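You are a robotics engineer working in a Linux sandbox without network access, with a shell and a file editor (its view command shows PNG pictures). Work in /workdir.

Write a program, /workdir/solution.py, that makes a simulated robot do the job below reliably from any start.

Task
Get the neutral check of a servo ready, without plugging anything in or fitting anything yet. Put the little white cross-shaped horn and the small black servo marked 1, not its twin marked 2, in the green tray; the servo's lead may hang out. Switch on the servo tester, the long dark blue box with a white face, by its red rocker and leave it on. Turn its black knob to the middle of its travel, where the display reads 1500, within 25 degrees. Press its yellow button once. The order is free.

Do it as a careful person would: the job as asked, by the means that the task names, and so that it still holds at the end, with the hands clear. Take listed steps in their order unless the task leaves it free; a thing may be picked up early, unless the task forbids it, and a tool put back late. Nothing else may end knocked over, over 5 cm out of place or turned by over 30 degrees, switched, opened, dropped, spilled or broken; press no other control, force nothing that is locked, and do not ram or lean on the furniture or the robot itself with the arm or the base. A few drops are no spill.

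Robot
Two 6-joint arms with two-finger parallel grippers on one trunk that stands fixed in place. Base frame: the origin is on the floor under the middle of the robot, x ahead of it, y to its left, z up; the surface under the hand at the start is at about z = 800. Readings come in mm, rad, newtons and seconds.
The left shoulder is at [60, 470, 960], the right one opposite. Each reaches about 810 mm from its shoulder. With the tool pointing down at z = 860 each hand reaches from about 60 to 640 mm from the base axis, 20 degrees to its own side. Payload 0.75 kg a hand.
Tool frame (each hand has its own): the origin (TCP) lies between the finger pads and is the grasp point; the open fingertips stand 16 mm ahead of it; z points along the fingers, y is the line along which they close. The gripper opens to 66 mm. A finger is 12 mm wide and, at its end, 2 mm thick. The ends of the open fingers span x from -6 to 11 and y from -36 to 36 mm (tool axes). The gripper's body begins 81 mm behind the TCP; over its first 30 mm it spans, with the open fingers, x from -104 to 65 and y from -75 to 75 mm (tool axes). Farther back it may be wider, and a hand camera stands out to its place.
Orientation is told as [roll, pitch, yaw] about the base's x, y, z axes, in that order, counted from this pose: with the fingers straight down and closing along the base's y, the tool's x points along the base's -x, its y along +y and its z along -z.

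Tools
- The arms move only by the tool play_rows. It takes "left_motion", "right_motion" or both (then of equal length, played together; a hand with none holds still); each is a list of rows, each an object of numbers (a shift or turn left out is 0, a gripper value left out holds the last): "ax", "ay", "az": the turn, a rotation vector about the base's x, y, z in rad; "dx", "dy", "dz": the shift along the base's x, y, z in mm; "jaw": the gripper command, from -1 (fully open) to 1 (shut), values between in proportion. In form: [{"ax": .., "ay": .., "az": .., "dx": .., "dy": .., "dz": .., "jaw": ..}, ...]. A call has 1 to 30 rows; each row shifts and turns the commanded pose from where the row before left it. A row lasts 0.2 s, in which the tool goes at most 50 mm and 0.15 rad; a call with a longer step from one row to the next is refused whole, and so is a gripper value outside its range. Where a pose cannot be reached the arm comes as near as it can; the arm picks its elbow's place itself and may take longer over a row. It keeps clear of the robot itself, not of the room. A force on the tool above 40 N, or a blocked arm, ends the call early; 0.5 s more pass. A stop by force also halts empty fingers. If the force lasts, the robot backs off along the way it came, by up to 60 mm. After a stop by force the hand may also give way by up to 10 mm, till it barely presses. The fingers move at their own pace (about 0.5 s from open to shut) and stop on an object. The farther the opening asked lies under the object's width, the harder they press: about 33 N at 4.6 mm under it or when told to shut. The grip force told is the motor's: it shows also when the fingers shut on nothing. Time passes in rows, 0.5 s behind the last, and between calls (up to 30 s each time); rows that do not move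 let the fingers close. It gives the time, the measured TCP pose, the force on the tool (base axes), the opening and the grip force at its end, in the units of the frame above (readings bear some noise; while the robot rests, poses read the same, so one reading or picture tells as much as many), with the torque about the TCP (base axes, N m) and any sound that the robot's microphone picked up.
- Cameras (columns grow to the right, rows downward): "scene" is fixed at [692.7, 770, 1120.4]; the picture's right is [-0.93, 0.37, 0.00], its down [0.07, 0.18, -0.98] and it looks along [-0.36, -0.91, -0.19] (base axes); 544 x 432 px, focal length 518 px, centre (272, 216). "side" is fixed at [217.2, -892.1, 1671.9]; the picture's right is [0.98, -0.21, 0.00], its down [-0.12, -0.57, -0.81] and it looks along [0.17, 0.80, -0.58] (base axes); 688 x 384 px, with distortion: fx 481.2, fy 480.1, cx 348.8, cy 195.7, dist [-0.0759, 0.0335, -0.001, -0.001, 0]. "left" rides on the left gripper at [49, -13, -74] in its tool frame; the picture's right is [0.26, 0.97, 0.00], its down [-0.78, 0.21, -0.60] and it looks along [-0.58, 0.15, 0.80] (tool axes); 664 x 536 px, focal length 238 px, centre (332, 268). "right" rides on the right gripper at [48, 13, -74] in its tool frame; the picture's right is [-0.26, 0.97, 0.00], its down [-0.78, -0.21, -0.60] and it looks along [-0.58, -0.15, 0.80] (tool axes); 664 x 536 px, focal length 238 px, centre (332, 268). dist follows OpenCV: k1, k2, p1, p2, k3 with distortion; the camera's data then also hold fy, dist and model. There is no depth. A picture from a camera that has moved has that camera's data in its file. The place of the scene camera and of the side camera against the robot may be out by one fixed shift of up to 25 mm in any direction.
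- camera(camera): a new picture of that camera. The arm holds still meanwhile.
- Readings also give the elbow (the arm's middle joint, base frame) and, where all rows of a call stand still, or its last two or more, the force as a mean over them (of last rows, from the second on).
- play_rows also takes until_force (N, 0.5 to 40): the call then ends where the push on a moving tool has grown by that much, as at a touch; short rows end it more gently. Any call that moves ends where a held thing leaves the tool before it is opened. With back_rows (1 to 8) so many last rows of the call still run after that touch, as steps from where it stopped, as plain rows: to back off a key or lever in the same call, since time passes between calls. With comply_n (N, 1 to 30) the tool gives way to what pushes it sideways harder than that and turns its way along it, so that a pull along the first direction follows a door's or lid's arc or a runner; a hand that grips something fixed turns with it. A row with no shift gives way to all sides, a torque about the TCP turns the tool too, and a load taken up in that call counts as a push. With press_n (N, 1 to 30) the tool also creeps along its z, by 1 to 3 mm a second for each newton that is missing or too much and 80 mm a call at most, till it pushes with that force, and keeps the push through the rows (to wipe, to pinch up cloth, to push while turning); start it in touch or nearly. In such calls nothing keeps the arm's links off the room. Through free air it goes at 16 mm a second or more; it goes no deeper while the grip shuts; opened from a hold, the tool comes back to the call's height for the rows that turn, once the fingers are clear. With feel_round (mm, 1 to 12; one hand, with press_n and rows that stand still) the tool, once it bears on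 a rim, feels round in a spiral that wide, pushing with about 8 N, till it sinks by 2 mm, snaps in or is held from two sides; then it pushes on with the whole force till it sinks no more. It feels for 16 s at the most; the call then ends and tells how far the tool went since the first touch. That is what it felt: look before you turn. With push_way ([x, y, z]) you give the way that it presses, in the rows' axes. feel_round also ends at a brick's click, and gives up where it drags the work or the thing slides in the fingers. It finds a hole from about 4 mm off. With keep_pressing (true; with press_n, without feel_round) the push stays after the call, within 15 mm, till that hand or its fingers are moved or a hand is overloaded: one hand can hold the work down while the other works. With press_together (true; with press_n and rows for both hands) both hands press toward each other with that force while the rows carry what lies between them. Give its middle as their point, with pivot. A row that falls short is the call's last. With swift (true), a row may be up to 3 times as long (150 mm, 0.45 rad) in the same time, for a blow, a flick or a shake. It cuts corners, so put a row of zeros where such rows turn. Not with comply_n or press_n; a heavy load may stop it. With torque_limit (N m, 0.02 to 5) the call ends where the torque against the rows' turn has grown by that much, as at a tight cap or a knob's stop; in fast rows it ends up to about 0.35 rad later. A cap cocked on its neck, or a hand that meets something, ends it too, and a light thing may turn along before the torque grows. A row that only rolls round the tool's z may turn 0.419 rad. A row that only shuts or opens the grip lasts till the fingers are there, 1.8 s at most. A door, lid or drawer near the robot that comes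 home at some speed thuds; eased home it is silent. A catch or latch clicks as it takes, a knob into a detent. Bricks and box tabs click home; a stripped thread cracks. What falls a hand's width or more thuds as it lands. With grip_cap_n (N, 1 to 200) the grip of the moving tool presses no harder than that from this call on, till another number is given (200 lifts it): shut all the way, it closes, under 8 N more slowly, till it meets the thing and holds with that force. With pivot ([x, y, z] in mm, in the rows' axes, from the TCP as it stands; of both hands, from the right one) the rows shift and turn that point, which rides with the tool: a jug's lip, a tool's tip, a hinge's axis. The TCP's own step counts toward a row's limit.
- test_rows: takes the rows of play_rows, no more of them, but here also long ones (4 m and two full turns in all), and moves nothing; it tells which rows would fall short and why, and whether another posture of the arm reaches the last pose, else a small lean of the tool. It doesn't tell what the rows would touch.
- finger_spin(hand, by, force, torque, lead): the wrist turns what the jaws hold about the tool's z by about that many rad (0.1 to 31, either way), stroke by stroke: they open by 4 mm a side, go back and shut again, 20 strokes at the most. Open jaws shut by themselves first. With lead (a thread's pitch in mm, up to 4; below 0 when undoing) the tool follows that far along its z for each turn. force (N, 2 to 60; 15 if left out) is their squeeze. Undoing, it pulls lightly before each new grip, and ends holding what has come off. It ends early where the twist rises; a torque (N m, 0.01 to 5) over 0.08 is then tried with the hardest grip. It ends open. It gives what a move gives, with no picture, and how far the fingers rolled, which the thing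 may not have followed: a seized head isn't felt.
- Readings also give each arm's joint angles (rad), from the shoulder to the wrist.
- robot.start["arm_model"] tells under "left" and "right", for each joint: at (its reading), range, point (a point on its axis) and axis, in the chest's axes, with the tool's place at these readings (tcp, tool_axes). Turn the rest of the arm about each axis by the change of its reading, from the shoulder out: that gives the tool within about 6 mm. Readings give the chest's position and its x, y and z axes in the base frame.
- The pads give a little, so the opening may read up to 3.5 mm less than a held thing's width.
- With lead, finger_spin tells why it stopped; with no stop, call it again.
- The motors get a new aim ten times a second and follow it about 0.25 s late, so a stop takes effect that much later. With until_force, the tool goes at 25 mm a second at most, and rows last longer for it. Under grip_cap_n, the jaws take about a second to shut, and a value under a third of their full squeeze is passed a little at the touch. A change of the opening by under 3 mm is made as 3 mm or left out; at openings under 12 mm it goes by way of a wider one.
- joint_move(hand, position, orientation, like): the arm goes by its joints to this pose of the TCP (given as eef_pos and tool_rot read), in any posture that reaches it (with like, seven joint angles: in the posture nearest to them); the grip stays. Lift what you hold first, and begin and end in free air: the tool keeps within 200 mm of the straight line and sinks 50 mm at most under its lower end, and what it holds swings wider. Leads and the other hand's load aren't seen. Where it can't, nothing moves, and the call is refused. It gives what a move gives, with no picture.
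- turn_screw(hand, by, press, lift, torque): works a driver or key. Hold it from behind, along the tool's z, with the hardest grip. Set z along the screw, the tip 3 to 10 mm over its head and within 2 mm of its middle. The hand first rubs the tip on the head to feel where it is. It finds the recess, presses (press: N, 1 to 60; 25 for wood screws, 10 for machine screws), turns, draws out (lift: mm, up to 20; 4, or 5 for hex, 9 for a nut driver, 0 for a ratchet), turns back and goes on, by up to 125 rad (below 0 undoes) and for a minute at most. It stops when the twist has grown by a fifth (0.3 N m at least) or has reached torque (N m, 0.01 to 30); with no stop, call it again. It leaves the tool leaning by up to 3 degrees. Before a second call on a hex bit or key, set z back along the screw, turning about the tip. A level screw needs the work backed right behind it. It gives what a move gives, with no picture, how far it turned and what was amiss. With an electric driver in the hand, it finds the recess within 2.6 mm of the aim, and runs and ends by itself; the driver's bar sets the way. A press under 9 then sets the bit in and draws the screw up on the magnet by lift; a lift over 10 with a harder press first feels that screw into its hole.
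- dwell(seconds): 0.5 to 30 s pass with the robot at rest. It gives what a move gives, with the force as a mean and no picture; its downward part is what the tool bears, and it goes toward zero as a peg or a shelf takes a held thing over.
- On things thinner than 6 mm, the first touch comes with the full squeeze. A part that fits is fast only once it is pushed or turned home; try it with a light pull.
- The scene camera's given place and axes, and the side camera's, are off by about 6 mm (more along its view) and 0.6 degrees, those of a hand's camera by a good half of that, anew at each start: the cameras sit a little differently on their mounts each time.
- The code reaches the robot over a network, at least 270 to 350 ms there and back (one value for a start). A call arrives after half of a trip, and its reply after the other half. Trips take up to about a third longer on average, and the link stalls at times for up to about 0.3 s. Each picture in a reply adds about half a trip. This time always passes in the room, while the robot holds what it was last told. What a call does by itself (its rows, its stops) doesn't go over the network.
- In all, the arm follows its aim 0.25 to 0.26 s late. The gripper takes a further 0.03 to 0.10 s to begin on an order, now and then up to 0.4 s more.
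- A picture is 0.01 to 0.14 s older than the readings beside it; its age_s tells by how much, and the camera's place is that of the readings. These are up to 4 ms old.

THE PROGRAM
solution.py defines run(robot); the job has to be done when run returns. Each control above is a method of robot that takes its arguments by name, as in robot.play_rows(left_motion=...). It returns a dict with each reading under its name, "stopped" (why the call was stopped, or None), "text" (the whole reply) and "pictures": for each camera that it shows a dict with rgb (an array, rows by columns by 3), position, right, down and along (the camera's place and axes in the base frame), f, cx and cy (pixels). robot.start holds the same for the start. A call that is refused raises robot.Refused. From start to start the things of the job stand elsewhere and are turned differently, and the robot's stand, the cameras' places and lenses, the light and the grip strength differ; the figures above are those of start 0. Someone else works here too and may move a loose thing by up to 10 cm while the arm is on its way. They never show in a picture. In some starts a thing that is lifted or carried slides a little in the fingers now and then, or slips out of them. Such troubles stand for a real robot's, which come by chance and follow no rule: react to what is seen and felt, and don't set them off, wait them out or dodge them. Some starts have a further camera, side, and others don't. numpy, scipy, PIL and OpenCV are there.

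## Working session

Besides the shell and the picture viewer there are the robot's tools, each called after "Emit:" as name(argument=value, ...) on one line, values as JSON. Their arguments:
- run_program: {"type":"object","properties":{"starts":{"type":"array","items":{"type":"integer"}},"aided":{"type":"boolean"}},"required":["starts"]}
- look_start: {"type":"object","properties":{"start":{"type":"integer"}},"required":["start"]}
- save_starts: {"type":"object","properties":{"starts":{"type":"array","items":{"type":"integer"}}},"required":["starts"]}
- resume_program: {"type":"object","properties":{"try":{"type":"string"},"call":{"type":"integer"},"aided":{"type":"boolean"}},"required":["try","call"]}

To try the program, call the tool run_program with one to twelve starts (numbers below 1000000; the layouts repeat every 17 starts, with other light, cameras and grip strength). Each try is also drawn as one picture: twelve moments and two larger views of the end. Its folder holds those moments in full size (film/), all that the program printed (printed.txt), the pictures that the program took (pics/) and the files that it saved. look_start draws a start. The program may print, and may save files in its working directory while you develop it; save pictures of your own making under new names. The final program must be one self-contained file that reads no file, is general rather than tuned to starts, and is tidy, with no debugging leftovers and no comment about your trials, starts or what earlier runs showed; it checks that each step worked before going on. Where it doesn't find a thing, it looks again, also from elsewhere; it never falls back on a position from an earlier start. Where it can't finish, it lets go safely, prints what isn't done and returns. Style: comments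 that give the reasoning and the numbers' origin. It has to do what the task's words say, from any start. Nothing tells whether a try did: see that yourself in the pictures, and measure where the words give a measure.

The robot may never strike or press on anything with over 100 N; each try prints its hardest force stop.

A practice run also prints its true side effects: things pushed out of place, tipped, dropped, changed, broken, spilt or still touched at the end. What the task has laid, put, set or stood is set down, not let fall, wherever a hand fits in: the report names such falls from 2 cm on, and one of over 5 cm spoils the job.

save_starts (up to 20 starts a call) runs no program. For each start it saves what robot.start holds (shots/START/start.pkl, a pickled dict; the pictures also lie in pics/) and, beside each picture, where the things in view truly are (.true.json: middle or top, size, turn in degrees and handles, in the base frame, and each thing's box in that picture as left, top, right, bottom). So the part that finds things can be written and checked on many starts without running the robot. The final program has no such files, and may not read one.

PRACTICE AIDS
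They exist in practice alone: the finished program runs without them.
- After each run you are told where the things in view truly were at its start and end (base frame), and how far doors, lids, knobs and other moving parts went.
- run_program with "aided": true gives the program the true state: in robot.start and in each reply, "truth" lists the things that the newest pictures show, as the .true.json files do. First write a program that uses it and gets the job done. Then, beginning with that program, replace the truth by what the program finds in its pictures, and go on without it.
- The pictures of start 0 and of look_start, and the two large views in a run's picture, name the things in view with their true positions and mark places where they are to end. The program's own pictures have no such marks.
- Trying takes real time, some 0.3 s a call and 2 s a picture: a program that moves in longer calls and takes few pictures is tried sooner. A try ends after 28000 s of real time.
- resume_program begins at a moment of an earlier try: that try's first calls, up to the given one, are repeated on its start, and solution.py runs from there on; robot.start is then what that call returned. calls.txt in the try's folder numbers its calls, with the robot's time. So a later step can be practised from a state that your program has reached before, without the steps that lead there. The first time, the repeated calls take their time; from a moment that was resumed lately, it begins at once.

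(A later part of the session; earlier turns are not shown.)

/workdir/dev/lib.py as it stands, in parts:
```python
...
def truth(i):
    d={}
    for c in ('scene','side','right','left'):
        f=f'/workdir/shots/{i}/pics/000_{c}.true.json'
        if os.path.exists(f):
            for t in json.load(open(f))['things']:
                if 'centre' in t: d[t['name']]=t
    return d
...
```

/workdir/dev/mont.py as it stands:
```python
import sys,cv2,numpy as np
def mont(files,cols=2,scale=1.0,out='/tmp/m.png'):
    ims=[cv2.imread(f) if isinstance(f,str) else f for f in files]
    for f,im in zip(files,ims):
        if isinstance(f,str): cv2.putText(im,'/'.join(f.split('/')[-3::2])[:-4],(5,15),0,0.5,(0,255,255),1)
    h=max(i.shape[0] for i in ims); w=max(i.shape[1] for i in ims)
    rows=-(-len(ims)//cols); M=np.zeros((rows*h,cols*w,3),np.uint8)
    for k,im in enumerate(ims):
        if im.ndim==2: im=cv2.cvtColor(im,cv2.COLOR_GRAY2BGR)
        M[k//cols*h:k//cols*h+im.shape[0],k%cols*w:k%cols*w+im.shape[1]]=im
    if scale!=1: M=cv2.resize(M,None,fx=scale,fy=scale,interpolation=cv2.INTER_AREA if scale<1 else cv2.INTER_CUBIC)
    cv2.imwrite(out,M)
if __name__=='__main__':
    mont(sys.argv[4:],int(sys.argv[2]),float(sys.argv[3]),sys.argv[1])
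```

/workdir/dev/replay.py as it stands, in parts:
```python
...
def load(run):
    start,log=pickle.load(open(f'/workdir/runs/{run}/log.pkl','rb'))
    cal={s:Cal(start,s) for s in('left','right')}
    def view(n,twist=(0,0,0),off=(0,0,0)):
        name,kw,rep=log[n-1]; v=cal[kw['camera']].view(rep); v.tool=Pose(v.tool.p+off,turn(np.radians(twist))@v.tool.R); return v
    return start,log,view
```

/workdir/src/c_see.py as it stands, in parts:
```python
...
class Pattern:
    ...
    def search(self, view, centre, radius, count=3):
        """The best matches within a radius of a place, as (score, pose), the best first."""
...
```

```bash
cd /workdir && cat src/e_fetch.py
```

```text
# --------------------------------------------------------------------------- horn and servo

class Horn:
    """Taken across its short arms (17 mm), fingertips on the bench, as it is only 4 mm high."""
    name, pattern = "the horn", HORN
    opening, width, force = 28, (11, 21), 15
    headings, grasp, clearance = (0, 180), np.zeros(3), 0
    view_height = 220
    carry = BENCH + 42                      # just over the tray's rim, so a slip is a short fall
    room, best_distance = 26, 250           # it goes to a near corner, leaving the rest to the servo

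    @staticmethod
    def spot(view, near, radius):
        # The horn scores about 0.95, the white gear and other things 0.7 at the most.
        return next((pose for score, pose in HORN.search(view, near, radius) if score > 0.82), None)

    @staticmethod
    def lies_in(view, tray):
        # Nothing else in the tray is white and of this shape, and the lead may lie across it.
        return any(score > 0.6 and inside(tray, view.on_plane(view.project(pose.p), BENCH + 7), 2)
                   for score, pose in HORN.search(view, tray.p, 75))


class Servo:
    """Taken across its mounting tabs (32 mm), away from its lead and above the wires on the bench."""
    name, pattern = "servo 1", LABEL
    opening, width, force = 43, (19, 36), 20
    headings, grasp, clearance = (90, 270), np.array([0, 5.5, 0]), 3
    view_height = 170                       # from here the number is 8 pixels high
    carry = BENCH + 180                     # the lead hangs 130 mm down and must not sweep the bench
    room, best_distance = 37, 690           # far in, if in reach: on the rim the stiff lead props it up

    @staticmethod
    def spot(view, near, radius):
        # A label scores 0.8 to 0.9, other things 0.7 at the most.
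        return next((pose for score, pose in LABEL.search(view, near, radius, 5)
                     if score > 0.72 and label_number(view, pose) == 1), None)

    @staticmethod
    def lies_in(view, tray):
        # Whichever side is up, only its body covers a square of 11 mm; horn, lead and plug do not.
        places, covered = tray_floor(view, tray)
        body = cv2.erode(cv2.morphologyEx(covered, cv2.MORPH_CLOSE, np.ones((3, 3))), np.ones((11, 11)),
                         borderValue=0) > 0
        return body.sum() > 40 and inside(tray, tray(places[body].mean(0)), 9)


def holds(arm, part):
    return arm.jaw == 1 and part.width[0] < arm.gap < part.width[1]


def grasp_pose(arm, part, pose):
    """The most upright pose with level fingertips in which the arm can take the part, or None."""
    facing = azimuth(-arm.pose.R[:, 0])
    for lean in range(0, 51, 2):            # beyond that the hand's camera comes down on the bench
        # Leaning lowers one edge of the fingertips, which lies 5 mm from their middle.
        point = np.r_[pose(part.grasp)[:2], BENCH + part.clearance + 5 * np.sin(np.radians(lean))]
        for heading in sorted(pose.yaw + np.array(part.headings), key=lambda h: abs(wrap(h - facing))):
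            if least_lean(arm, point, [heading], TIP, [lean]) is not None:
                return tips_at(point, attitude(heading, lean))
    return None


def pick(arm, part, view, seen):
    """Home in on a part seen in a view, take it and lift it. Returns the pose that it was taken in."""
    tracker = Tracker(arm, part.pattern.height)
    pose = tracker.add(view, seen)
    arm.grip(part.opening)
    heights, unseen = [75, 35, 15], 0
    for _ in range(10):
        target = grasp_pose(arm, part, pose)
        if target is None:
            raise Failed(f"{part.name} is out of reach")
        if not heights:
            break
        height = heights.pop(0)
        arm.travel(target.shifted(UP * height))
        if height < 40:
            arm.settle(target.shifted(UP * height), 2.5)
        view = arm.look()
        seen = part.spot(view, pose.p, 50)
        NOTE('sight', part.name, height, seen and seen.p)
        if seen is None:
            unseen += 1                     # once may be glare; twice, and it is gone
            if unseen > 1:
                raise Failed(f"{part.name} is no longer where it was seen")
            continue
        before, pose, unseen = pose, tracker.add(view, seen), 0
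        NOTE('   ', pose.p, round(pose.yaw), 'twist', np.degrees(turn_between(np.eye(3), arm.twist)), arm.offset, round(tracker.solve()[1], 1))
        if np.linalg.norm(pose.p - before.p) > 5 + height / 4:
            arm.rise(BENCH + 60)
            heights = [55, 30, 15]
    else:
        raise Failed(f"{part.name} does not keep its place")
    arm.settle(target.shifted(UP * 12), 1.2)
    if part.clearance:
        arm.settle(target)
        above = arm.tip[2] - target(TIP)[2]
    else:
        above = arm.lower_onto(target)
    NOTE('at', arm.tip - target(TIP), arm.reading[arm.side + '_force']); CAM(arm)
    if above > 6:
        raise Failed(f"the fingers met something above {part.name}")
    arm.grip(0, part.force)
    NOTE('gap', arm.gap)
    if not holds(arm, part):
        raise Failed(f"the fingers missed {part.name}")
    taken = arm.pose
    arm.rise(BENCH + 35, 15)
    if not holds(arm, part):
        raise Failed(f"{part.name} did not come up")
    return taken


def release(arm, part):
    """Open only as far as frees the part, so that the fingers keep off walls and neighbours."""
    arm.grip(arm.gap + 8)
    arm.rise(BENCH + 70, 15)


# --------------------------------------------------------------------------- the job

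OTHER = {"left": "right", "right": "left"}
TRIES = 6


class Job:
    def __init__(self, robot):
        self.arms = {side: Arm(robot, side) for side in OTHER}
        self.first_views = [arm.look(robot.start["pictures"][side]) for side, arm in self.arms.items()]
        self.tray = max((find_tray(view) for view in self.first_views), key=lambda found: found[1])[0]
        self.parked = set()
        self.last_seen = {}
        self.in_hand = None                       # the part, and the pose in which it was taken
        self.set_down = set()

    def park(self, arm):
        """Open, and 200 mm up in front of its own shoulder, where the other arm never comes."""
        if arm.side not in self.parked:
            arm.rise(CLEAR)
            arm.jaw = -1.0
            arm.travel(tips_at([arm.shoulder[0] + 230, 0.85 * arm.shoulder[1], BENCH + 200], attitude(0, 0)))
            self.parked.add(arm.side)

    def use(self, side):
        self.park(self.arms[OTHER[side]])
        self.parked.discard(side)
        return self.arms[side]

    def withdraw(self, arm, opening):
        """After a mishap: let go of what was gripped in vain, and lift the hand clear."""
        with suppress(Failed):
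            if self.in_hand is None and arm.jaw == 1:
                arm.grip(opening)
            arm.rise(CLEAR if self.in_hand is None else self.in_hand[0].carry)

    # ---- the tester

    def work_tester(self):
        """Returns what is not done. The knob precedes the button, which takes the value off the display."""
        tester, undone = Tester(self.arms["left"]), []
        for name, step in (("switching the tester on", tester.switch_on),
                           ("turning the knob to 1500", tester.centre_knob),
                           ("pressing the yellow button", tester.press_button)):
            for _ in range(3):
                try:
                    self.use("left")
                    if tester.pose is None:
                        tester.find(self.first_views)
                    step()
                    break
                except Failed as reason:
                    trouble = reason
                    NOTE('FAILED', reason); CAM(tester.arm)
                    self.withdraw(tester.arm, 38)
            else:
                undone.append(f"{name}: {trouble}")
        return undone

    # ---- finding

    def locate_tray(self, arm):
        """Find the tray afresh from two heights, which also levels the arm. Returns the nearer view."""
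        for guess in chain([self.tray], (find_tray(view)[0] for view, _ in scan(arm, 280))):
            tracker = Tracker(arm, BENCH)
            for height, enough in ((270, 0.35), (190, 0.6)):
                views, guess = views_of(arm, guess.p, height) if guess else (), None
                for view in views:
                    seen, share = find_tray(view)
                    if share > enough:
                        guess = tracker.add(view, seen) if share > 0.6 else seen.levelled(BENCH)
                        break
            if guess:
                self.tray = guess
                NOTE('tray', arm.side, guess.p, round(guess.yaw), round(share, 2), np.degrees(turn_between(np.eye(3), arm.twist)), arm.offset)
                return view
        raise Failed("the green tray was not found")

    def glimpses(self, arm, part):
        """Places worth a close look: where the part last was, then whatever resembles it from afar."""
        if part in self.last_seen:
            yield self.last_seen[part]
        first = ((view, view.camera.p + [150, 0, 0]) for view in self.first_views)
        for view, point in chain(first, scan(arm, part.view_height + 20)):
            for score, pose in part.pattern.search(view, point, 300, 5):
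                if score > 0.74:
                    yield view.on_plane(view.project(pose.p), part.pattern.height)

    def locate(self, arm, part):
        """A close view that shows the part and its pose there, or (None, None)."""
        visited = []
        for near in self.glimpses(arm, part):
            if (np.linalg.norm((near - arm.shoulder)[:2]) > 780
                    or any(np.linalg.norm(near - other) < 30 for other in visited)):
                continue
            visited.append(near)
            for view in views_of(arm, near, part.view_height):
                seen = part.spot(view, near, 170)
                NOTE('locate', part.name, near, seen and seen.p)
                if seen is not None:
                    self.last_seen[part] = seen.p
                    return view, seen
        return None, None

    def tray_is_there(self, arm):
        """Confirm and refine the tray's place from close above, past the part in the hand."""
        part, taken = self.in_hand
        view = arm.look()
        foot = Pose([*taken(TIP)[:2], BENCH], about_z(azimuth(taken.R[:, 1])))
        view.hide(taken.inverse()(foot(list(product((-17, 17), (-20, 20), (0, part.pattern.height - BENCH))))))
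        pose = confirm_tray(view, self.tray)
        NOTE('there', pose and pose.p - self.tray.p)
        self.tray = pose or self.tray
        return pose is not None

    def shows_in_tray(self, arm, part, view):
        return any(part.lies_in(other, self.tray) for other in chain([view], views_of(arm, self.tray.p, 210)))

    # ---- carrying

    def set_pose(self, arm, spot):
        """The hand keeps the lean that it took the part with, if it can, so the part comes down flat."""
        part, taken = self.in_hand
        point, underside = self.tray(spot), taken.inverse()(taken(TIP) * [1, 1, 0] + UP * BENCH)
        leans = range(int(np.degrees(np.arccos(min(-taken.R[2, 2], 1)))), 59)
        lean = least_lean(arm, point, [arm.heading(point)], underside, leans)
        if lean is None:
            raise Failed(f"the tray is out of reach of the hand that has {part.name}")
        return tips_at(point, attitude(arm.heading(point), lean), underside)

    def set_in_tray(self, arm, view, sure):
        """Carry the held part to a free place in the tray, lower it till it rests, and let go.

        sure: the tray has just been seen where it was before, so a doubtful close look is overruled.
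        """
        part = self.in_hand[0]
        spot = free_spot(view, self.tray, part.room, arm.shoulder, part.best_distance)
        arm.rise(part.carry)
        arm.glide(arm.lifted(self.set_pose(arm, spot), part.carry), 30)
        for height in (BENCH + 110, BENCH + 42):
            if height <= part.carry:
                arm.glide(arm.lifted(self.set_pose(arm, spot), height), 20)
                if not self.tray_is_there(arm) and not sure:
                    raise Failed("the tray is no longer where it was seen")
        target = self.set_pose(arm, spot)
        arm.glide(target.shifted(UP * 14), 15)
        above = arm.lower_onto(target)
        NOTE('rest', round(above, 1), spot, arm.gap, arm.reading[arm.side + '_force']); CAM(arm)
        # Resting high may come from a part that has slid in the fingers, or from the tray's rim.
        if above > 7 and not self.tray_is_there(arm):
            raise Failed("the tray is no longer where it was seen")
        self.in_hand = None
        self.last_seen[part] = self.tray(spot)
        self.set_down.add(part)
        release(arm, part)

    def put_back(self, arm):
        """What cannot be brought to the tray is set down where it was taken."""
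        part, taken = self.in_hand
        with suppress(Failed):
            arm.rise(part.carry)
            arm.glide(arm.lifted(taken, part.carry), 30)
            arm.glide(taken.shifted(UP * 14), 20)
        with suppress(Failed):
            arm.lower_onto(taken)
        self.in_hand = None
        with suppress(Failed):
            release(arm, part)

    def fetch(self, part, side):
        """Bring a part into the tray and look that it lies there, starting over after each mishap.

        Returns what is not done, and the side of the arm that is now over the bench.
        """
        trouble = f"{part.name} was not found within reach"
        for attempt in range(TRIES + 1):
            arm = self.arms[side]
            try:
                self.use(side)
                if self.in_hand is None:
                    arm.jaw = -1.0
                before, tray_view = self.tray, self.locate_tray(arm)
                sure = self.in_hand is not None and np.linalg.norm(self.tray.p - before.p) < 10
                if self.in_hand is None:
                    if (part in self.set_down or attempt > 2) and self.shows_in_tray(arm, part, tray_view):
                        return [], side
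                    if attempt == TRIES:
                        break
                    self.set_down.discard(part)
                    view, seen = self.locate(arm, part)
                    if seen is None or grasp_pose(arm, part, seen) is None:
                        side = OTHER[side]
                        continue
                    over_tray = arm.twist, arm.offset.copy()
                    self.in_hand = part, pick(arm, part, view, seen)
                    arm.twist, arm.offset = over_tray     # the reading's error differs from place to place
                self.set_in_tray(arm, tray_view, sure)
            except Failed as reason:
                trouble = reason
                NOTE('FAILED', reason); CAM(arm)
                if self.in_hand is not None and not holds(arm, part):
                    self.in_hand, self.last_seen[part] = None, arm.tip * [1, 1, 0] + UP * BENCH
                self.withdraw(arm, part.opening)
        if self.in_hand is not None:
            self.put_back(self.arms[side])
        return [f"putting {part.name} in the tray: {trouble}"], side


def run(robot):
    job = Job(robot)
    undone = job.work_tester()
    horn_undone, _ = job.fetch(Horn, "left")
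    servo_undone, side = job.fetch(Servo, "right")
    if not horn_undone:                           # the servo or its lead may have disturbed it
        horn_undone, _ = job.fetch(Horn, side)
    for arm in job.arms.values():
        with suppress(Failed):
            job.park(arm)
    undone += horn_undone + servo_undone
    print("\n".join("Not done: " + what for what in undone) or "The neutral check is ready.")
```

```bash
cd /workdir && ls dev runs runs/013* | head -80; for f in dev/rec.py dev/wrap.py dev/replay.py dev/pics.py dev/brief.sh dev/notes.sh dev/calls.py dev/ed.py; do echo "--- $f"; cat $f; done
```

```text
dev:
base.py
brief.sh
calls.py
crop.py
ed.py
ex1.py
ex2.py
ex3.py
ex4.py
ex5.py
ex6.py
kin.py
lib.py
mont.py
notes.sh
pics.py
rec.py
replay.py
summ.py
t1.py
t10.py
t11.py
t12.py
t13.py
t14.py
t15.py
t16.py
t17.py
t18.py
t19.py
t2.py
t20.py
t21.py
t3.py
t4.py
t5.py
t6.py
t7.py
t8.py
t9.py
wrap.py

runs:
002_start0
003_start0
003_start1
003_start2
004_start0
005_start17
005_start20
005_start26
006_start0
007_start0
008_start36
008_start40
008_start42
009_start53
009_start57
009_start59
010_start57
011_start59
012_start71
012_start72
012_start73
012_start74
012_start75
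012_start76
013_start77
013_start78
013_start79
013_start80
013_start81
013_start82
013_start83
013_start84
013_start85
013_start86

runs/013_start77:
--- dev/rec.py

import pickle as _pk
class Rec:
    """dev only: records every call"""
    def __init__(s,robot):
        s.r=robot; s.log=[]; s.start=robot.start; s.Refused=robot.Refused; s.last=robot.start; s.f=open('notes.txt','w')
    def __getattr__(s,name):
        def call(**kw):
            rep=getattr(s.r,name)(**kw)
            s.last={**{k:v for k,v in s.last.items() if k not in('pictures','truth','arm_model')},**rep}
            s.log.append((name,kw,s.last))
            if rep.get('stopped'): s.note('STOPPED',len(s.log),rep['stopped'])
            for l in rep['text'].split('\n'):
                if 'sound' in l or 'heard' in l: s.note('SOUND',len(s.log),l)
            return rep
        return call
    def note(s,*a): print(f'[{len(s.log)}]',*a,file=s.f,flush=True)
    def save(s): _pk.dump((s.start,s.log),open('log.pkl','wb'))
def thing(rep,name):
    return [x for x in rep['truth'] if x['name']==name and 'centre' in x][0]
np.set_printoptions(suppress=True,linewidth=200,precision=1)
--- dev/wrap.py
_run=run
def run(robot):
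    global NOTE,CAM
    r=Rec(robot); NOTE=r.note; CAM=lambda arm: r.camera(camera=arm.side)
    _d=Tester.display
    def disp(s):
        x=_d(s); NOTE('display',x); return x
    Tester.display=disp
    try: _run(r)
    finally:
        Tester.display=_d; r.save()
--- dev/replay.py
from lib import *
def load(run):
    start,log=pickle.load(open(f'/workdir/runs/{run}/log.pkl','rb'))
    cal={s:Cal(start,s) for s in('left','right')}
    def view(n,twist=(0,0,0),off=(0,0,0)):
        name,kw,rep=log[n-1]; v=cal[kw['camera']].view(rep); v.tool=Pose(v.tool.p+off,turn(np.radians(twist))@v.tool.R); return v
    return start,log,view
--- dev/pics.py
from replay import *
# usage: pics.py out run cols scale x0,y0,x1,y1 n n n
out,run,cols,scale,boxs=sys.argv[1:6]
start,log=pickle.load(open(f'/workdir/runs/{run}/log.pkl','rb'))
x0,y0,x1,y1=map(int,boxs.split(','))
ims=[]
for n in map(int,sys.argv[6:]):
    name,kw,rep=log[n-1]; im=bgr(rep['pictures'][kw['camera']]['rgb'])[y0:y1,x0:x1]
    im=cv2.resize(im,None,fx=float(scale),fy=float(scale),interpolation=cv2.INTER_CUBIC); cv2.putText(im,str(n),(5,20),0,0.7,(0,255,255),2); ims.append(im)
cols=int(cols)
while len(ims)%cols: ims.append(ims[0]*0)
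cv2.imwrite(out,np.vstack([np.hstack(ims[i:i+cols]) for i in range(0,len(ims),cols)]))
--- dev/brief.sh
# one line per start: brief.sh RUN [regex]
for d in /workdir/runs/$1_start*; do echo -n "${d##*start}: "; grep -E "${2:-STOPPED|SOUND|display|FAILED|rest|gap}" $d/notes.txt | sed -E 's/STOPPED [0-9]+ stopped in row [0-9]+ \((.)[a-z]+ hand\): the force on the tool passed.*/STOP\1/; s/SOUND [0-9]+ heard: //; s/^\[[0-9]+\] display /d/; s/(rest [-0-9.]+).*/\1/' | cut -c1-150 | tr '\n' ' '; echo; done
--- dev/notes.sh
for d in /workdir/runs/$1_start*; do echo "== $d"; grep -E "${2:-.}" $d/notes.txt | cut -c1-${3:-170}; done
--- dev/calls.py
from lib import *
def calls(run,lo,hi):
    start,log=pickle.load(open(f'/workdir/runs/{run}/log.pkl','rb'))
    class Rb:
        Refused=Exception
        def joint_move(**k): raise Exception
    Rb.start=start; A={s:Arm(Rb,s) for s in('left','right')}; prev=start
    for n,(name,kw,rep) in enumerate(log,1):
        if lo<=n<=hi:
            if name=='camera': print(n,'camera',kw['camera'])
            else:
                side=kw.get('hand') or ('left' if 'left_motion' in kw else 'right'); a=A[side]
                def sp(r):
                    a.reading=r; q=a.joints; return a.slack(q),q,a.read_pose
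                s0,q0,P0=sp(prev); s1,q1,P1=sp(rep)
                m=kw.get(side+'_motion',[]); tot=np.sum([[r[k] for k in('dx','dy','dz')] for r in m],0) if m else ''
                np.set_printoptions(precision=1)
                print(n,name[:5],side[0],len(m),'sl',round(s1),'tot',tot,'tip',P1(TIP),'dq',((q1-q0)*1000).round().astype(int),'F',np.round(rep[side+'_force']).astype(int),'gap',rep[side+'_finger_gap'],(rep['stopped'] or '')[:17],'CLICK' if 'click' in rep['text'] else '')
        prev=rep
if __name__=='__main__':
    for r in sys.argv[2:]:
        calls(sys.argv[1],*map(int,r.split('-')));print()
--- dev/ed.py
def sub(f,a,b):
    f='/workdir/src/'+f; s=open(f).read(); assert s.count(a)==1,(f,a,s.count(a)); open(f,'w').write(s.replace(a,b))
def cut(f,a,b,new):
    f='/workdir/src/'+f; s=open(f).read(); assert s.count(a)==1,(f,a,s.count(a)); i=s.index(a); j=s.index(b,i) if b else len(s); open(f,'w').write(s[:i]+new+s[j:])
A,B,C,D,E='a_core.py','b_arm.py','c_see.py','d_tester.py','e_fetch.py'
```

```bash
cd /workdir && cat dev/lib.py; echo; cat runs/013_start81/notes.txt | cut -c1-200 | tail -70; ls runs/013_start81; cat runs/013_start81/printed.txt
```

```text
import sys,pickle,glob,json,os
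sys.path.insert(0,'/workdir/dev')
for f in sorted(glob.glob('/workdir/src/[a-x]_*.py')): exec(compile(open(f).read(),f,'exec'))
from mont import mont
np.set_printoptions(suppress=True,linewidth=200,precision=2)
def rd_tool(rep,side): return Pose(rep[side+'_eef_pos'],Rotation.from_euler('xyz',rep[side+'_tool_rot']).as_matrix()@FINGERS_DOWN)
def ortho_R(P): return Pose(P.p,Rotation.from_matrix(P.R).as_matrix())
class Cal:
    def __init__(s,start,side):
        s.side=side; pic=start['pictures'][side]; tool=rd_tool(start,side)
        s.given=ortho_R(tool.inverse()@camera_pose(pic))
        s.mount,s.q=fit_mount(View(pic,tool,s.given,start[side+'_finger_gap']))
    def view(s,rep):
        pic=rep['pictures'][s.side]
        v=View(pic,ortho_R(camera_pose(pic))@s.given.inverse(),s.mount,rep[s.side+'_finger_gap']); hide_gripper(v); return v
def shot(i): return pickle.load(open(f'/workdir/shots/{i}/start.pkl','rb'))
def truth(i):
    d={}
    for c in ('scene','side','right','left'):
        f=f'/workdir/shots/{i}/pics/000_{c}.true.json'
        if os.path.exists(f):
            for t in json.load(open(f))['things']:
                if 'centre' in t: d[t['name']]=t
    return d
def bgr(a): return np.clip(a[...,::-1],0,255).astype('u1').copy()
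def draw(v,pose,edges,seen=None,fits=None,s=2,box=None):
    im=cv2.resize(bgr(v.rgb*(0.6+0.4*v.free[...,None])),None,fx=s,fy=s,interpolation=cv2.INTER_CUBIC)
    px=v.project(pose(edges[:,0]))
    for k,u in enumerate(px):
        c=(255,0,0) if seen is not None and not seen[k] else (0,255,0) if fits is None or fits[k] else (0,0,255)
        cv2.circle(im,tuple(np.round((u+.5)*s-.5).astype(int)),1,c,-1)
    if box:
        c=np.clip(np.median(px,0),box,[664-box[0],536-box[1]]).astype(int)
        im=im[(c[1]-box[1])*s:(c[1]+box[1])*s,(c[0]-box[0])*s:(c[0]+box[0])*s]
    return im

[13] display dark
[21] SOUND 21 heard: click
[25] display 1000
[27] display 1000
[48] display 1270
[68] display 1520
[70] display 1520
[79] SOUND 79 heard: click
[83] display centred
[90] tray left [284.6  95.5 800. ] 135 0.93 [ 3.4 -4.6 -0.4] [-2.4 -0.8 -0.1]
[93] locate the horn [245.7 199.9 804. ] [263.6 220.7 809.6]
[97] sight the horn 75 [261.4 218.2 804.9]
[97]     [261.3 217.1 804. ] 166 twist [ 3.  -4.  -0.9] [-2.4 -0.8 -2.2] 0.9
[100] sight the horn 35 [260.3 218.  804.5]
[100]     [260.  218.5 804. ] 166 twist [ 3.6 -3.4 -1. ] [-2.4 -0.8 -2.4] 1.2
[103] sight the horn 15 [259.8 218.6 804.5]
[103]     [259.9 218.6 804. ] 166 twist [ 3.7 -3.3 -1. ] [-2.4 -0.8 -2.5] 1.2
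[110] at [ 0.8 -0.4 -0.5] [-1.1, 0.4, -2.9]
[112] gap 16.0
[117] there [-2.6 -1.3  0. ]
[122] rest 3.6 [ 45. -20.   3.] 16.0 [-1.4, 2.9, -2.9]
[130] tray left [284.3  94.6 800. ] 135 0.9 [ 3.5 -4.4 -0.5] [-2.4 -0.8 -0.4]
[140] tray right [284.2  91.8 800. ] 129 0.92 [2.1 1.9 1. ] [0.  0.  2.3]
[145] locate servo 1 [ 651.2 -204.7  812. ] [ 632.8 -150.1  817.2]
[149] sight servo 1 75 [ 628.8 -148.5  809.5]
[149]     [ 626.9 -148.9  812. ] -41 twist [1.  3.1 3. ] [0.  0.  2.1] 1.7
[152] sight servo 1 35 [ 631.1 -148.5  808.9]
[152]     [ 631.4 -150.   812. ] -43 twist [0.2 1.2 3.2] [0.  0.  3.5] 3.5
[155] sight servo 1 15 [ 634.  -147.4  809.5]
[155]     [ 632.7 -148.5  812. ] -41 twist [0.7 0.5 3.4] [0.  0.  4.4] 5.4
[159] at [0.6 0.4 0.6] [5.2, 3.4, 4.8]
[161] gap 31.5
[170] there [-8.4  3.1  0. ]
[172] there None
[172] FAILED the tray is no longer where it was seen
[179] tray right [303.4 155.5 800. ] 38 0.66 [11.3 -2.5  0.4] [ 0.   0.  -0.7]
[183] there None
[183] FAILED the tray is no longer where it was seen
[189] tray right [278.3 164.1 800. ] 119 0.73 [16.7 -2.9  0.3] [0.  0.  5.5]
[193] there None
[193] FAILED the tray is no longer where it was seen
[200] tray right [262.4 177.2 800. ] 122 0.72 [16.5  3.5  1.8] [0.  0.  9.1]
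[204] there None
[204] FAILED the tray is no longer where it was seen
[211] tray right [230.9 172.2 800. ] 122 0.71 [14.3 12.3  3.3] [ 0.   0.  14.5]
[215] there None
[215] FAILED the tray is no longer where it was seen
[222] tray right [261.3 202.6 800. ] 43 0.68 [18.2  8.5  3. ] [ 0.   0.  21.1]
[226] there None
[226] FAILED the tray is no longer where it was seen
[233] tray right [265.2 189.5 800. ] 43 0.65 [16.2  7.5  2.4] [ 0.  0. 21.]
[237] there None
[237] FAILED the tray is no longer where it was seen
[260] tray right [268.6 110.8 800. ] 129 0.87 [ 8.1 10.2  1.5] [0.  0.  9.6]
calls.txt
film
film.png
log.pkl
notes.txt
pics
printed.txt
solution.py
Not done: putting servo 1 in the tray: the tray is no longer where it was seen
```

```bash
cd /workdir && cat runs/013_start85/notes.txt | cut -c1-200 | tail -90; echo; cat runs/013_start79/notes.txt | cut -c1-200 | tail -60
```

```text
[11] display dark
[21] SOUND 21 heard: click
[25] display 1000
[27] display 1000
[53] display 1290
[76] display 1490
[78] display 1490
[88] SOUND 88 heard: click
[92] display centred
[99] tray left [346.9 -82.8 800. ] 39 0.88 [ 0.  -0.1  0.3] [ 0.5 -1.9  3.4]
[103] locate the horn [388.  211.1 804. ] [386.1 213.6 807.9]
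[107] sight the horn 75 [387.3 212.6 806. ]
[107]     [388.6 211.9 804. ] 3 twist [-0.1 -0.5  0.4] [ 0.5 -1.9  1.3] 0.6
[110] sight the horn 35 [388.  212.  805.3]
[110]     [388.2 212.1 804. ] 3 twist [-0.1 -0.4  0.4] [ 0.5 -1.9  0.8] 0.7
[113] sight the horn 15 [387.9 211.8 804.9]
[113]     [388.2 211.8 804. ] 3 twist [-0.2 -0.4  0.4] [ 0.5 -1.9  0.4] 0.8
[120] at [ 0.1  0.2 -0.2] [-4.2, 3.0, 0.9]
[122] gap 16.0
[128] there None
[128] FAILED the tray is no longer where it was seen
[134] tray left [353.1 -87.8 800. ] 39 0.62 [-1.  -1.6  0.7] [ 0.5 -1.9  3.1]
[137] there None
[142] rest 3.0 [45. 20.  3.] 15.6 [-8.7, 14.3, -3.2]
[151] tray left [349.8 -84.5 800. ] 39 0.84 [-0.2 -0.9  0.6] [ 0.5 -1.9  3.1]
[162] tray right [352.4 -99.7 800. ] 40 0.98 [-1.5 -5.5 -1.7] [0.  0.  0.1]
[166] locate servo 1 [ 582.4 -127.2  812. ] [ 638.1 -157.3  818.6]
[170] sight servo 1 75 [ 642.9 -160.8  816.2]
[170]     [ 647.5 -160.9  812. ] -39 twist [-2.  -6.6 -3. ] [ 0.   0.  -5.1] 5.0
[174] sight servo 1 35 [ 643.9 -163.5  814.7]
[174]     [ 644.9 -162.8  812. ] -36 twist [-2.7 -6.2 -3.2] [ 0.   0.  -6.5] 6.2
[177] sight servo 1 15 [ 642.8 -162.2  812.8]
[177]     [ 643.1 -161.2  812. ] -34 twist [-1.8 -5.4 -3.6] [ 0.   0.  -6.8] 7.7
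[182] at [-0.6  0.3  0.1] [-16.1, -4.6, 0.7]
[184] gap 27.0
[186] STOPPED 186 stopped in row 1 (right hand): the held thing left the tool; the commanded pose is now the measured one
[187] FAILED the right hand was stopped on its way
[197] tray right [352.2 -99.2 800. ] 40 0.96 [-3.  -6.  -2.3] [ 0.   0.  -0.7]
[201] locate servo 1 [ 645.7 -157.1  800. ] [ 641.7 -159.1  819.7]
[204] sight servo 1 75 [ 648.  -160.1  818.2]
[204]     [ 652.8 -157.1  812. ] -33 twist [-2.7 -7.3 -4. ] [ 0.   0.  -8.5] 8.6
[207] sight servo 1 35 [ 648.3 -161.   815. ]
[207]     [ 649.1 -159.8  812. ] -31 twist [-3.3 -6.5 -3.9] [  0.   0. -10.] 10.2
[210] sight servo 1 15 [ 644.8 -162.8  814.5]
[210]     [ 645.8 -160.6  812. ] -27 twist [-3.5 -4.9 -4.3] [  0.    0.  -11.1] 14.1
[214] at [0.4 0.5 0.3] [7.2, 1.5, 4.6]
[216] gap 22.4
[219] FAILED the tray is out of reach of the hand that has servo 1
[226] tray right [353.2 -98.8 800. ] 40 0.76 [-3.2 -6.2 -2.4] [ 0.   0.  -1.3]
[227] FAILED the tray is out of reach of the hand that has servo 1
[245] tray right [354.4 -99.1 800. ] 40 0.74 [-3.4 -6.6 -2.6] [ 0.   0.  -1.4]
[249] there [ 9.4 -6.9  0. ]
[251] there None
[255] rest 10.3 [51. 26.  3.] 22.0 [-2.1, -1.1, -0.3]
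[257] there [-5.9  6.7  0. ]
[265] tray right [353.3 -97.7 800. ] 40 0.93 [-3.2 -6.2 -2.4] [ 0.   0.  -1.7]
[269] tray right [353.1 -98.4 800. ] 40 0.94 [-3.2 -6.1 -2.3] [ 0.   0.  -1.6]

[49] display 1290
[59] STOPPED 59 stopped in row 7 (left hand): the force on the tool passed its limit at 40 N (the readings are from after the stop); the commanded pose is now the measured one
[62] STOPPED 62 stopped in row 7 (left hand): the force on the tool passed its limit at 40 N (the readings are from after the stop); the commanded pose is now the measured one
[66] STOPPED 66 stopped in row 6 (left hand): the force on the tool passed its limit at 40 N (the readings are from after the stop); the commanded pose is now the measured one
[74] display 1480
[76] display 1480
[89] SOUND 89 heard: click
[93] display centred
[100] tray left [368.2 -22.9 800. ] 17 0.96 [-2.3  0.6  0.1] [ 1.7 -0.3  4.9]
[104] locate the horn [411.7 291.2 804. ] [403.3 279.3 806.1]
[108] sight the horn 75 [407.1 279.  807. ]
[108]     [408.9 278.9 804. ] 28 twist [-2.3 -0.1  0.5] [ 1.7 -0.3  2.8] 0.8
[111] sight the horn 35 [407.8 278.4 806.2]
[111]     [407.9 278.7 804. ] 27 twist [-2.4  0.2  0.5] [ 1.7 -0.3  1.9] 1.1
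[114] sight the horn 15 [407.4 277.4 805.9]
[114]     [407.8 277.5 804. ] 27 twist [-2.9  0.2  0.6] [ 1.7 -0.3  1.2] 1.7
[120] at [ 1.1 -0.9  0.5] [1.0, -2.3, -0.3]
[122] gap 15.8
[128] there [ 1.2 -1.1  0. ]
[133] rest 3.3 [-45.  20.   3.] 13.5 [11.3, -25.1, -0.8]
[142] tray left [370.5 -24.8 800. ] 17 0.95 [-2.5  0.8 -0.1] [ 1.7 -0.3  4.3]
[152] tray right [364.7 -22.2 800. ] 18 0.96 [-1.9  0.2 -0.3] [ 0.  0. -1.]
[156] locate servo 1 [ 627.7 -139.7  812. ] [ 634.8 -151.5  818.8]
[160] sight servo 1 75 [ 635.3 -152.5  814. ]
[160]     [ 637.1 -151.6  812. ] -41 twist [-2.2  0.3 -0.7] [ 0.   0.  -4.9] 1.5
[163] sight servo 1 35 [ 636.2 -152.5  812.9]
[163]     [ 636.6 -152.4  812. ] -41 twist [-2.4  0.4 -0.7] [ 0.   0.  -5.3] 1.7
[166] sight servo 1 15 [ 637.9 -151.1  810.4]
[166]     [ 637.  -151.8  812. ] -40 twist [-2.2  0.2 -0.7] [ 0.   0.  -4.6] 2.2
[170] at [0.7 0.  0.7] [4.0, 2.6, 5.2]
[172] gap 31.4
[173] STOPPED 173 stopped in row 7 (right hand): the held thing left the tool; the commanded pose is now the measured one
[174] FAILED the right hand was stopped on its way
[183] tray right [364.4 -24.5 800. ] 17 0.98 [-2.4  0.2 -0.8] [ 0.   0.  -3.1]
[187] locate servo 1 [ 634.8 -151.5  818.8] [ 632.8 -149.3  816.1]
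[191] sight servo 1 75 [ 633.2 -149.2  812.9]
[191]     [ 634.  -148.3  812. ] -38 twist [-2.4  0.3 -0.8] [ 0.   0.  -5.3] 0.5
[194] sight servo 1 35 [ 633.4 -148.6  812.1]
[194]     [ 633.3 -148.5  812. ] -38 twist [-2.4  0.5 -0.8] [ 0.   0.  -5.3] 0.6
[197] sight servo 1 15 [ 634.4 -147.   810.1]
[197]     [ 633.2 -147.8  812. ] -38 twist [-2.2  0.6 -0.9] [ 0.   0.  -4.5] 1.3
[200] at [-1.4 -0.2 -0.3] [-23.3, -9.6, 1.7]
[202] gap 31.4
[204] STOPPED 204 stopped in row 1 (right hand): the held thing left the tool; the commanded pose is now the measured one
[205] FAILED the right hand was stopped on its way
[214] tray right [364.1 -23.6 800. ] 17 0.98 [-2.3  0.4 -0.7] [ 0.   0.  -2.3]
[218] locate servo 1 [ 638.9 -142.6  800. ] [ 632.6 -146.3  816.1]
[221] sight servo 1 75 [ 632.9 -147.   813.5]
[221]     [ 633.9 -146.3  812. ] -40 twist [-2.5  0.4 -0.9] [ 0.   0.  -4.9] 0.6
[224] sight servo 1 35 [ 633.2 -146.2  811.4]
[224]     [ 632.4 -146.3  812. ] -40 twist [-2.5  1.1 -1. ] [ 0.   0.  -4.5] 0.8
[227] sight servo 1 15 [ 635.  -144.6  810.5]
[227]     [ 634.3 -145.2  812. ] -39 twist [-2.1  0.4 -0.9] [ 0.  0. -4.] 1.8
[235] at [-1.2 -0.2 -1.1] [15.9, 7.9, -4.0]
[237] gap 31.4
[245] there [-0.9 -0.9  0. ]
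[247] there [1.7 0.1 0. ]
[252] rest 3.6 [34.  9.  3.] 31.4 [4.5, 6.9, -0.4]
[261] tray right [363.7 -23.6 800. ] 17 0.92 [-2.4  0.6 -0.7] [ 0.  0. -2.]
[265] tray right [364.1 -23.3 800. ] 17 0.94 [-2.3  0.5 -0.7] [ 0.   0.  -1.9]
```

```bash
cd /workdir/dev && python calls.py 013_start81 160-200 | cut -c1-170; python pics.py /tmp/a.png 013_start81 3 0.8 0,0,664,536 140 170 172 176 179 183
```

```text
160 camera right
161 play_ r 4 sl 50 tot [0. 0. 0.] tip [ 636.5 -145.5  799.9] dq [-2  1  2 -4  0  5] F [-15  -6   3] gap 31.5  
162 play_ r 7 sl 48 tot [ 3.9  1.7 61.3] tip [ 636.7 -144.9  832.5] dq [  2 -50 -16 -14  62  21] F [ 6  3 -8] gap 31.5  
163 play_ r 7 sl 47 tot [-13.1  -9.1  72.3] tip [ 626.3 -151.7  904.2] dq [  -4 -128   -7  -31  136   43] F [ 1  2 -8] gap 31.5  
164 play_ r 6 sl 38 tot [-15.1  -5.7  71.6] tip [ 615.4 -157.3  977.3] dq [  0 -87 -87 -25 169  46] F [ 7  3 -6] gap 31.5  
165 play_ r 10 sl 67 tot [-80.   62.5  -7.1] tip [537.1 -94.4 977.8] dq [ 168 -141  241  -41 -110   70] F [22 14  3] gap 31.5  
166 play_ r 7 sl 82 tot [-79.7  61.2  -1.5] tip [457.8 -32.7 978.2] dq [186 -67 104 -77 -45 118] F [16 17  3] gap 31.5  
167 play_ r 6 sl 83 tot [-78.8  63.6 -18.5] tip [377.   28.7 976.3] dq [192   0   7 -70  -9 136] F [ -5 -10  -2] gap 31.5  
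168 play_ r 7 sl 64 tot [-79.5  62.4   1.4] tip [296.9  90.5 978.5] dq [ 185   77 -136  -70   71  114] F [ -8 -21  -6] gap 31.5  
169 play_ r 6 sl 87 tot [  0.1  -0.3 -74.3] tip [297.1  91.  910.1] dq [   2   44  161  -16 -211   23] F [2 2 6] gap 31.5  
170 camera right
171 play_ r 6 sl 100 tot [ -8.9   3.8 -69. ] tip [287.7  94.2 840.4] dq [  16   92   78  -24 -162   31] F [1 6 5] gap 31.5  
172 camera right
173 camera right
174 play_ r 6 sl 87 tot [ 1.4  1.4 96.8] tip [286.4  94.  907.9] dq [  2 -91 -78  26 167 -37] F [-1 -2 -9] gap 31.5  
175 play_ r 6 sl 65 tot [-0.2 -3.8 69. ] tip [286.8  94.1 976.9] dq [  -2  -47 -154   14  201  -21] F [-1 -2 -9] gap 31.5  
176 play_ r 6 sl 58 tot [-22.3 -63.1  13.9] tip [264.   27.3 995.3] dq [ -9 -54 -47  26 395 -36] F [ 0  3 -7] gap 31.5  
177 camera right
178 play_ r 10 sl 45 tot [ 15.3  53.9 -98.7] tip [279.3  76.9 915.9] dq [  11  222 -113  -17 -131   10] F [ -8 -24  -4] gap 31.5  
179 camera right
180 play_ r 7 sl 35 tot [ -7.4 -18.   87.1] tip [273.5  62.1 980.6] dq [  1 -72 -89   2 171 -10] F [ 0 -2 -9] gap 31.5  
181 play_ r 4 sl 36 tot [ -4.5  25.2 -27.5] tip [269.1  87.4 980.5] dq [  12    4   12   24 -119    5] F [2 2 5] gap 31.5  
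182 play_ r 8 sl 38 tot [ 10.3  22.1 -69.8] tip [276.6 110.3 910.1] dq [   0  122   17    0 -145    9] F [2 5 6] gap 31.5  
183 camera right
184 camera right
185 play_ r 10 sl 38 tot [-11.9 -23.6  97.4] tip [268.   89.1 982.8] dq [   2 -131   -5    4  128   -7] F [ 8 23  4] gap 31.5  
186 play_ r 6 sl 42 tot [  4.1 -54.2  21.2] tip [ 269.9   35.2 1009.6] dq [-38 -91  38   5 188 -28] F [ 9 25  5] gap 31.5  
187 camera right
188 play_ r 7 sl 48 tot [  9.5  40.2 -95.8] tip [280.6  71.4 933.1] dq [   9  121   58   -5 -228    5] F [2 2 7] gap 31.5  
189 camera right
190 play_ r 7 sl 36 tot [ 0.9 -5.1 67.5] tip [278.8  68.7 972.4] dq [   0  -14 -110    3  127   -2] F [-2 -2 -8] gap 31.5  
191 play_ r 6 sl 34 tot [  5.4  33.7 -23. ] tip [286.1  99.2 971.7] dq [  19   29  -19  -42 -131   28] F [ -7 -23  -6] gap 31.5  
192 play_ r 9 sl 33 tot [ 10.7  23.1 -68.9] tip [294.8 124.5 907.6] dq [  -2  130  -16    5 -131    2] F [-2 -5  3] gap 31.5  
193 camera right
194 camera right
195 play_ r 11 sl 32 tot [-11.1 -22.   92.3] tip [287.4 104.  970.6] dq [   0 -112  -10    4  131   -9] F [ 0  0 -8] gap 31.5  
196 play_ r 10 sl 53 tot [-24.6 -48.5  10.3] tip [263.3  56.2 990.7] dq [   7 -164  193   12   61  -14] F [ 6 14 -1] gap 31.5  
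197 play_ r 5 sl 72 tot [-23.8 -46.3  16.1] tip [ 239.     9.9 1011.5] dq [  12 -140  142    4   82   -8] F [ 7 18  3] gap 31.5  
198 camera right
199 play_ r 6 sl 75 tot [ 37.8  49.  -85.9] tip [274.4  57.8 942.6] dq [ -28  143   23  -14 -288   15] F [1 3 6] gap 31.5  
200 camera right
Traceback (most recent call last):
  File "/workdir/dev/pics.py", line 8, in <module>
    name,kw,rep=log[n-1]; im=bgr(rep['pictures'][kw['camera']]['rgb'])[y0:y1,x0:x1]
                                                 ~~^^^^^^^^^^
KeyError: 'camera'
```

```bash
cd /workdir/dev && python pics.py /tmp/a.png 013_start81 3 0.8 0,0,664,536 140 170 172 177 179 183
```

```text
(no output)
```

View /tmp/a.png

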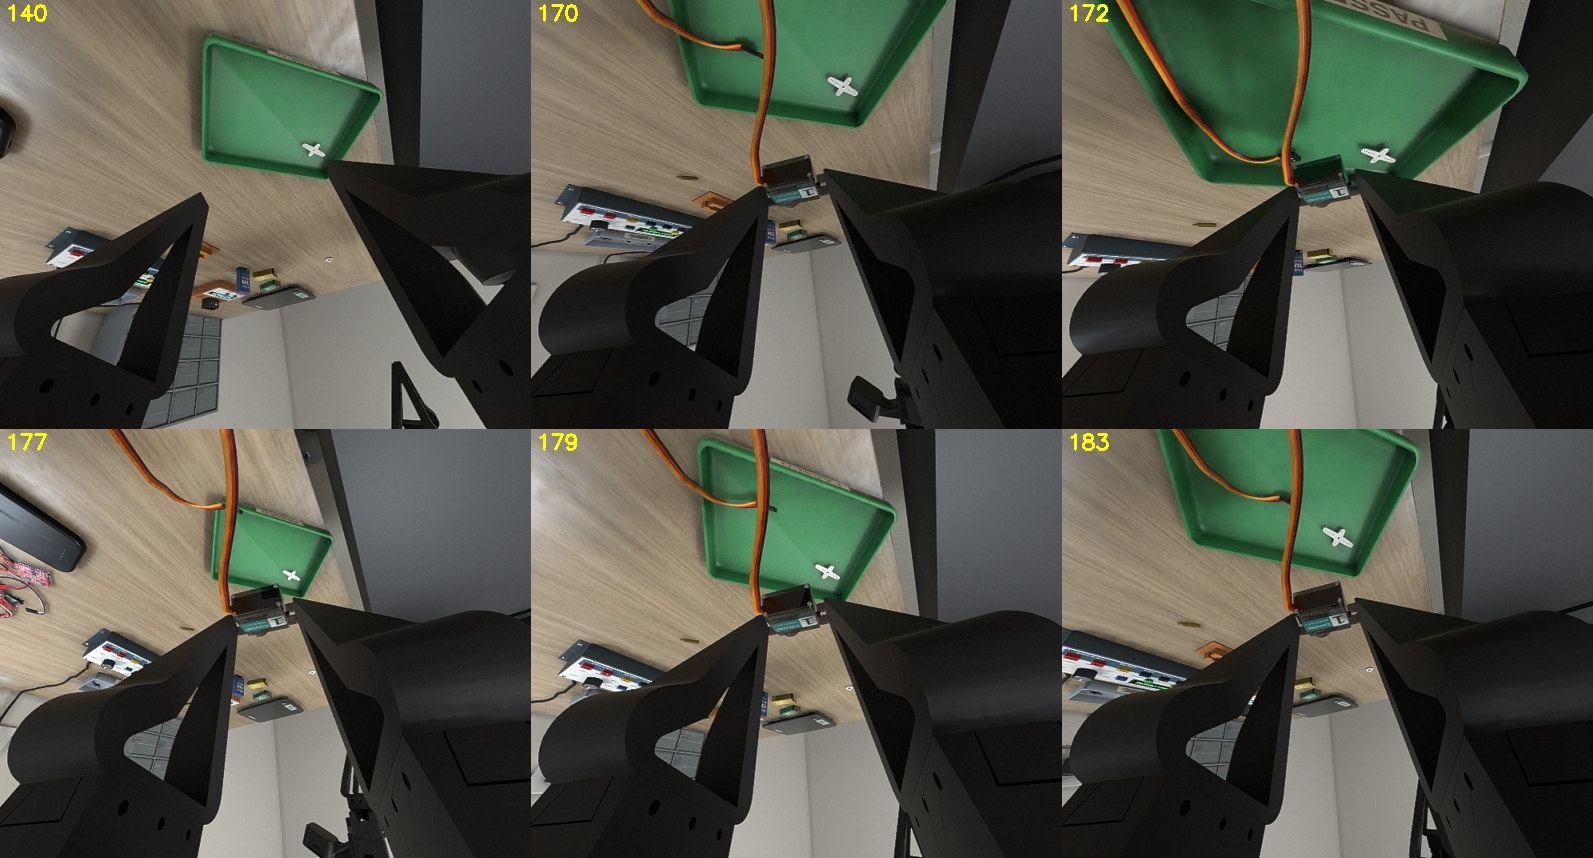

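```bash
cd /workdir/dev && cat > t22.py <<'E'
from lib import *
import re
for d in sorted(glob.glob('/workdir/runs/01[23]_start*')):
    n=int(d.split('start')[1]); T=truth(n%17); txt=open(d+'/notes.txt').read().split('\n')
    out=[]
    for i,l in enumerate(txt):
        m=re.search(r'sight (the horn|servo 1) 15 \[',l)
        if m:
            p=np.array(re.findall(r'-?\d+\.?\d*',txt[i+1].split(']',1)[1])[:2],float)
            key=[k for k in T if ('horn' in k if 'horn' in m[1] else '1' in k and 'servo' in k)][0]
            out.append((m[1][:5],(p-T[key]['centre'][:2]).round()))
    print(n,out)
print(list(T))
E
python t22.py; python - <<'E'
import pickle
for run,ns in(('013_start79',(172,173,203,204)),('013_start85',(185,186))):
    s,log=pickle.load(open(f'/workdir/runs/{run}/log.pkl','rb'))
    for n in ns:
        r=log[n-1][2]; print(run,n,r['time_s'],r['right_eef_pos'],r['right_finger_gap'],r['right_grip_force'],r['right_force'],repr(r['text'][:160]))
E
python pics.py /tmp/a.png 013_start79 4 1.2 170,100,500,380 171 174 201 205 && python pics.py /tmp/b.png 013_start85 4 1.2 170,100,500,380 183 187 215 219 && python -c "
import cv2,numpy as np
cv2.imwrite('/tmp/a.png',np.vstack([cv2.imread('/tmp/a.png'),cv2.imread('/tmp/b.png')]))"; grep -n camera /workdir/runs/013_start79/calls.txt | sed -n '25,50p' | cut -c1-60 | tr '\n' ';'
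```

```text
013_start79 172 322.1 [637.1, -152.8, 826.4] 31.4 18.6 [-17.2, -7.3, 3.2] 'time_s: 322.1\nleft_eef_pos: [290.0, 402.9, 1013.5]\nleft_tool_rot: [0.042, -0.019, -0.002]\nleft_force: [2.1, -0.8, -1.5]\nleft_mean force: [2.92, -1.0, -0.51]\nlef'
013_start79 173 325.0 [637.5, -153.0, 857.3] 2.3 0.0 [0.9, 0.2, 0.3] 'time_s: 325.0\nleft_eef_pos: [290.3, 402.8, 1013.6]\nleft_tool_rot: [0.041, -0.021, -0.002]\nleft_force: [4.0, -1.3, 3.8]\nleft_torque: [0.11, 0.28, 0.05]\nleft_fing'
013_start79 203 375.5 [634.2, -147.9, 855.6] 32.3 0.0 [-2.8, -0.4, -8.2] 'time_s: 375.5\nleft_eef_pos: [290.0, 402.9, 1013.5]\nleft_tool_rot: [0.04, -0.018, 0.0]\nleft_force: [0.1, 0.1, -0.4]\nleft_torque: [0.01, -0.04, 0.0]\nleft_finger_g'
013_start79 204 376.7 [635.9, -147.1, 860.7] 0.0 16.8 [13.9, 5.3, 1.7] 'time_s: 376.7\nleft_eef_pos: [290.0, 402.9, 1013.5]\nleft_tool_rot: [0.04, -0.018, 0.0]\nleft_force: [-1.1, 0.6, -0.2]\nleft_torque: [0.0, 0.02, 0.01]\nleft_finger_g'
013_start85 185 341.6 [642.2, -163.3, 857.2] 22.8 0.1 [17.6, 5.1, -6.7] 'time_s: 341.6\nleft_eef_pos: [290.0, 403.7, 1014.2]\nleft_tool_rot: [0.005, 0.014, -0.012]\nleft_force: [2.3, -0.2, 0.0]\nleft_torque: [-0.04, -0.04, 0.0]\nleft_fing'
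013_start85 186 342.8 [642.2, -163.1, 857.6] 0.0 3.1 [15.0, 4.8, 2.4] 'time_s: 342.8\nleft_eef_pos: [290.0, 403.7, 1014.2]\nleft_tool_rot: [0.005, 0.014, -0.012]\nleft_force: [-0.7, 0.3, 0.5]\nleft_torque: [0.08, 0.03, 0.04]\nleft_finge'
134:134 250.5 s camera;140:140 261.6 s camera;142:142 264.3 s camera;150:150 283.4 s camera;152:152 285.7 s camera;156:156 296.5 s camera;160:160 304.7 s camera;163:163 308.9 s camera;166:166 313.0 s camera;171:171 319.9 s camera;175:175 326.6 s camera;181:181 339.7 s camera;183:183 342.5 s camera;187:187 349.1 s camera;191:191 357.2 s camera;194:194 361.3 s camera;197:197 365.7 s camera;201:201 371.1 s camera;206:206 378.2 s camera;212:212 391.6 s camera;214:214 394.3 s camera;218:218 401.0 s camera;221:221 407.6 s camera;224:224 411.7 s camera;227:227 415.9 s camera;236:236 429.4 s camera;Traceback (most recent call last):
  File "/workdir/dev/t22.py", line 10, in <module>
    key=[k for k in T if ('horn' in k if 'horn' in m[1] else '1' in k and 'servo' in k)][0]
        ~~~~~~~~~~~~~~~~~~~~~~~~~~~~~~~~~~~~~~~~~~~~~~~~~~~~~~~~~~~~~~~~~~~~~~~~~~~~~~~~^^^
IndexError: list index out of range
Traceback (most recent call last):
  File "/workdir/dev/pics.py", line 8, in <module>
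    name,kw,rep=log[n-1]; im=bgr(rep['pictures'][kw['camera']]['rgb'])[y0:y1,x0:x1]
                                                 ~~^^^^^^^^^^
KeyError: 'camera'
```

```bash
cd /workdir/dev && python -c "
from lib import *
print(list(truth(3)))"; grep -n camera /workdir/runs/013_start85/calls.txt | sed -n '28,50p' | cut -d: -f1 | tr '\n' ' '; python pics.py /tmp/a.png 013_start79 4 1.2 170,100,500,380 171 175 201 206 && python pics.py /tmp/b.png 013_start85 4 1.2 170,100,500,380 183 188 215 220 && python -c "
import cv2,numpy as np
cv2.imwrite('/tmp/a.png',np.vstack([cv2.imread('/tmp/a.png'),cv2.imread('/tmp/b.png')]))"
```

```text
['cross servo horn', 'number one micro servo', 'passed parts tray', 'tester power switch', 'pulse knob', 'centre button', 'power bank', 'brass standoff', 'motor wire', 'cable tie', 'big speed controller', 'servo holder', 'number two micro servo', 'battery pack']
137 143 149 151 160 162 166 170 174 177 183 188 195 197 201 204 207 210 215 220 224 226 228 
```

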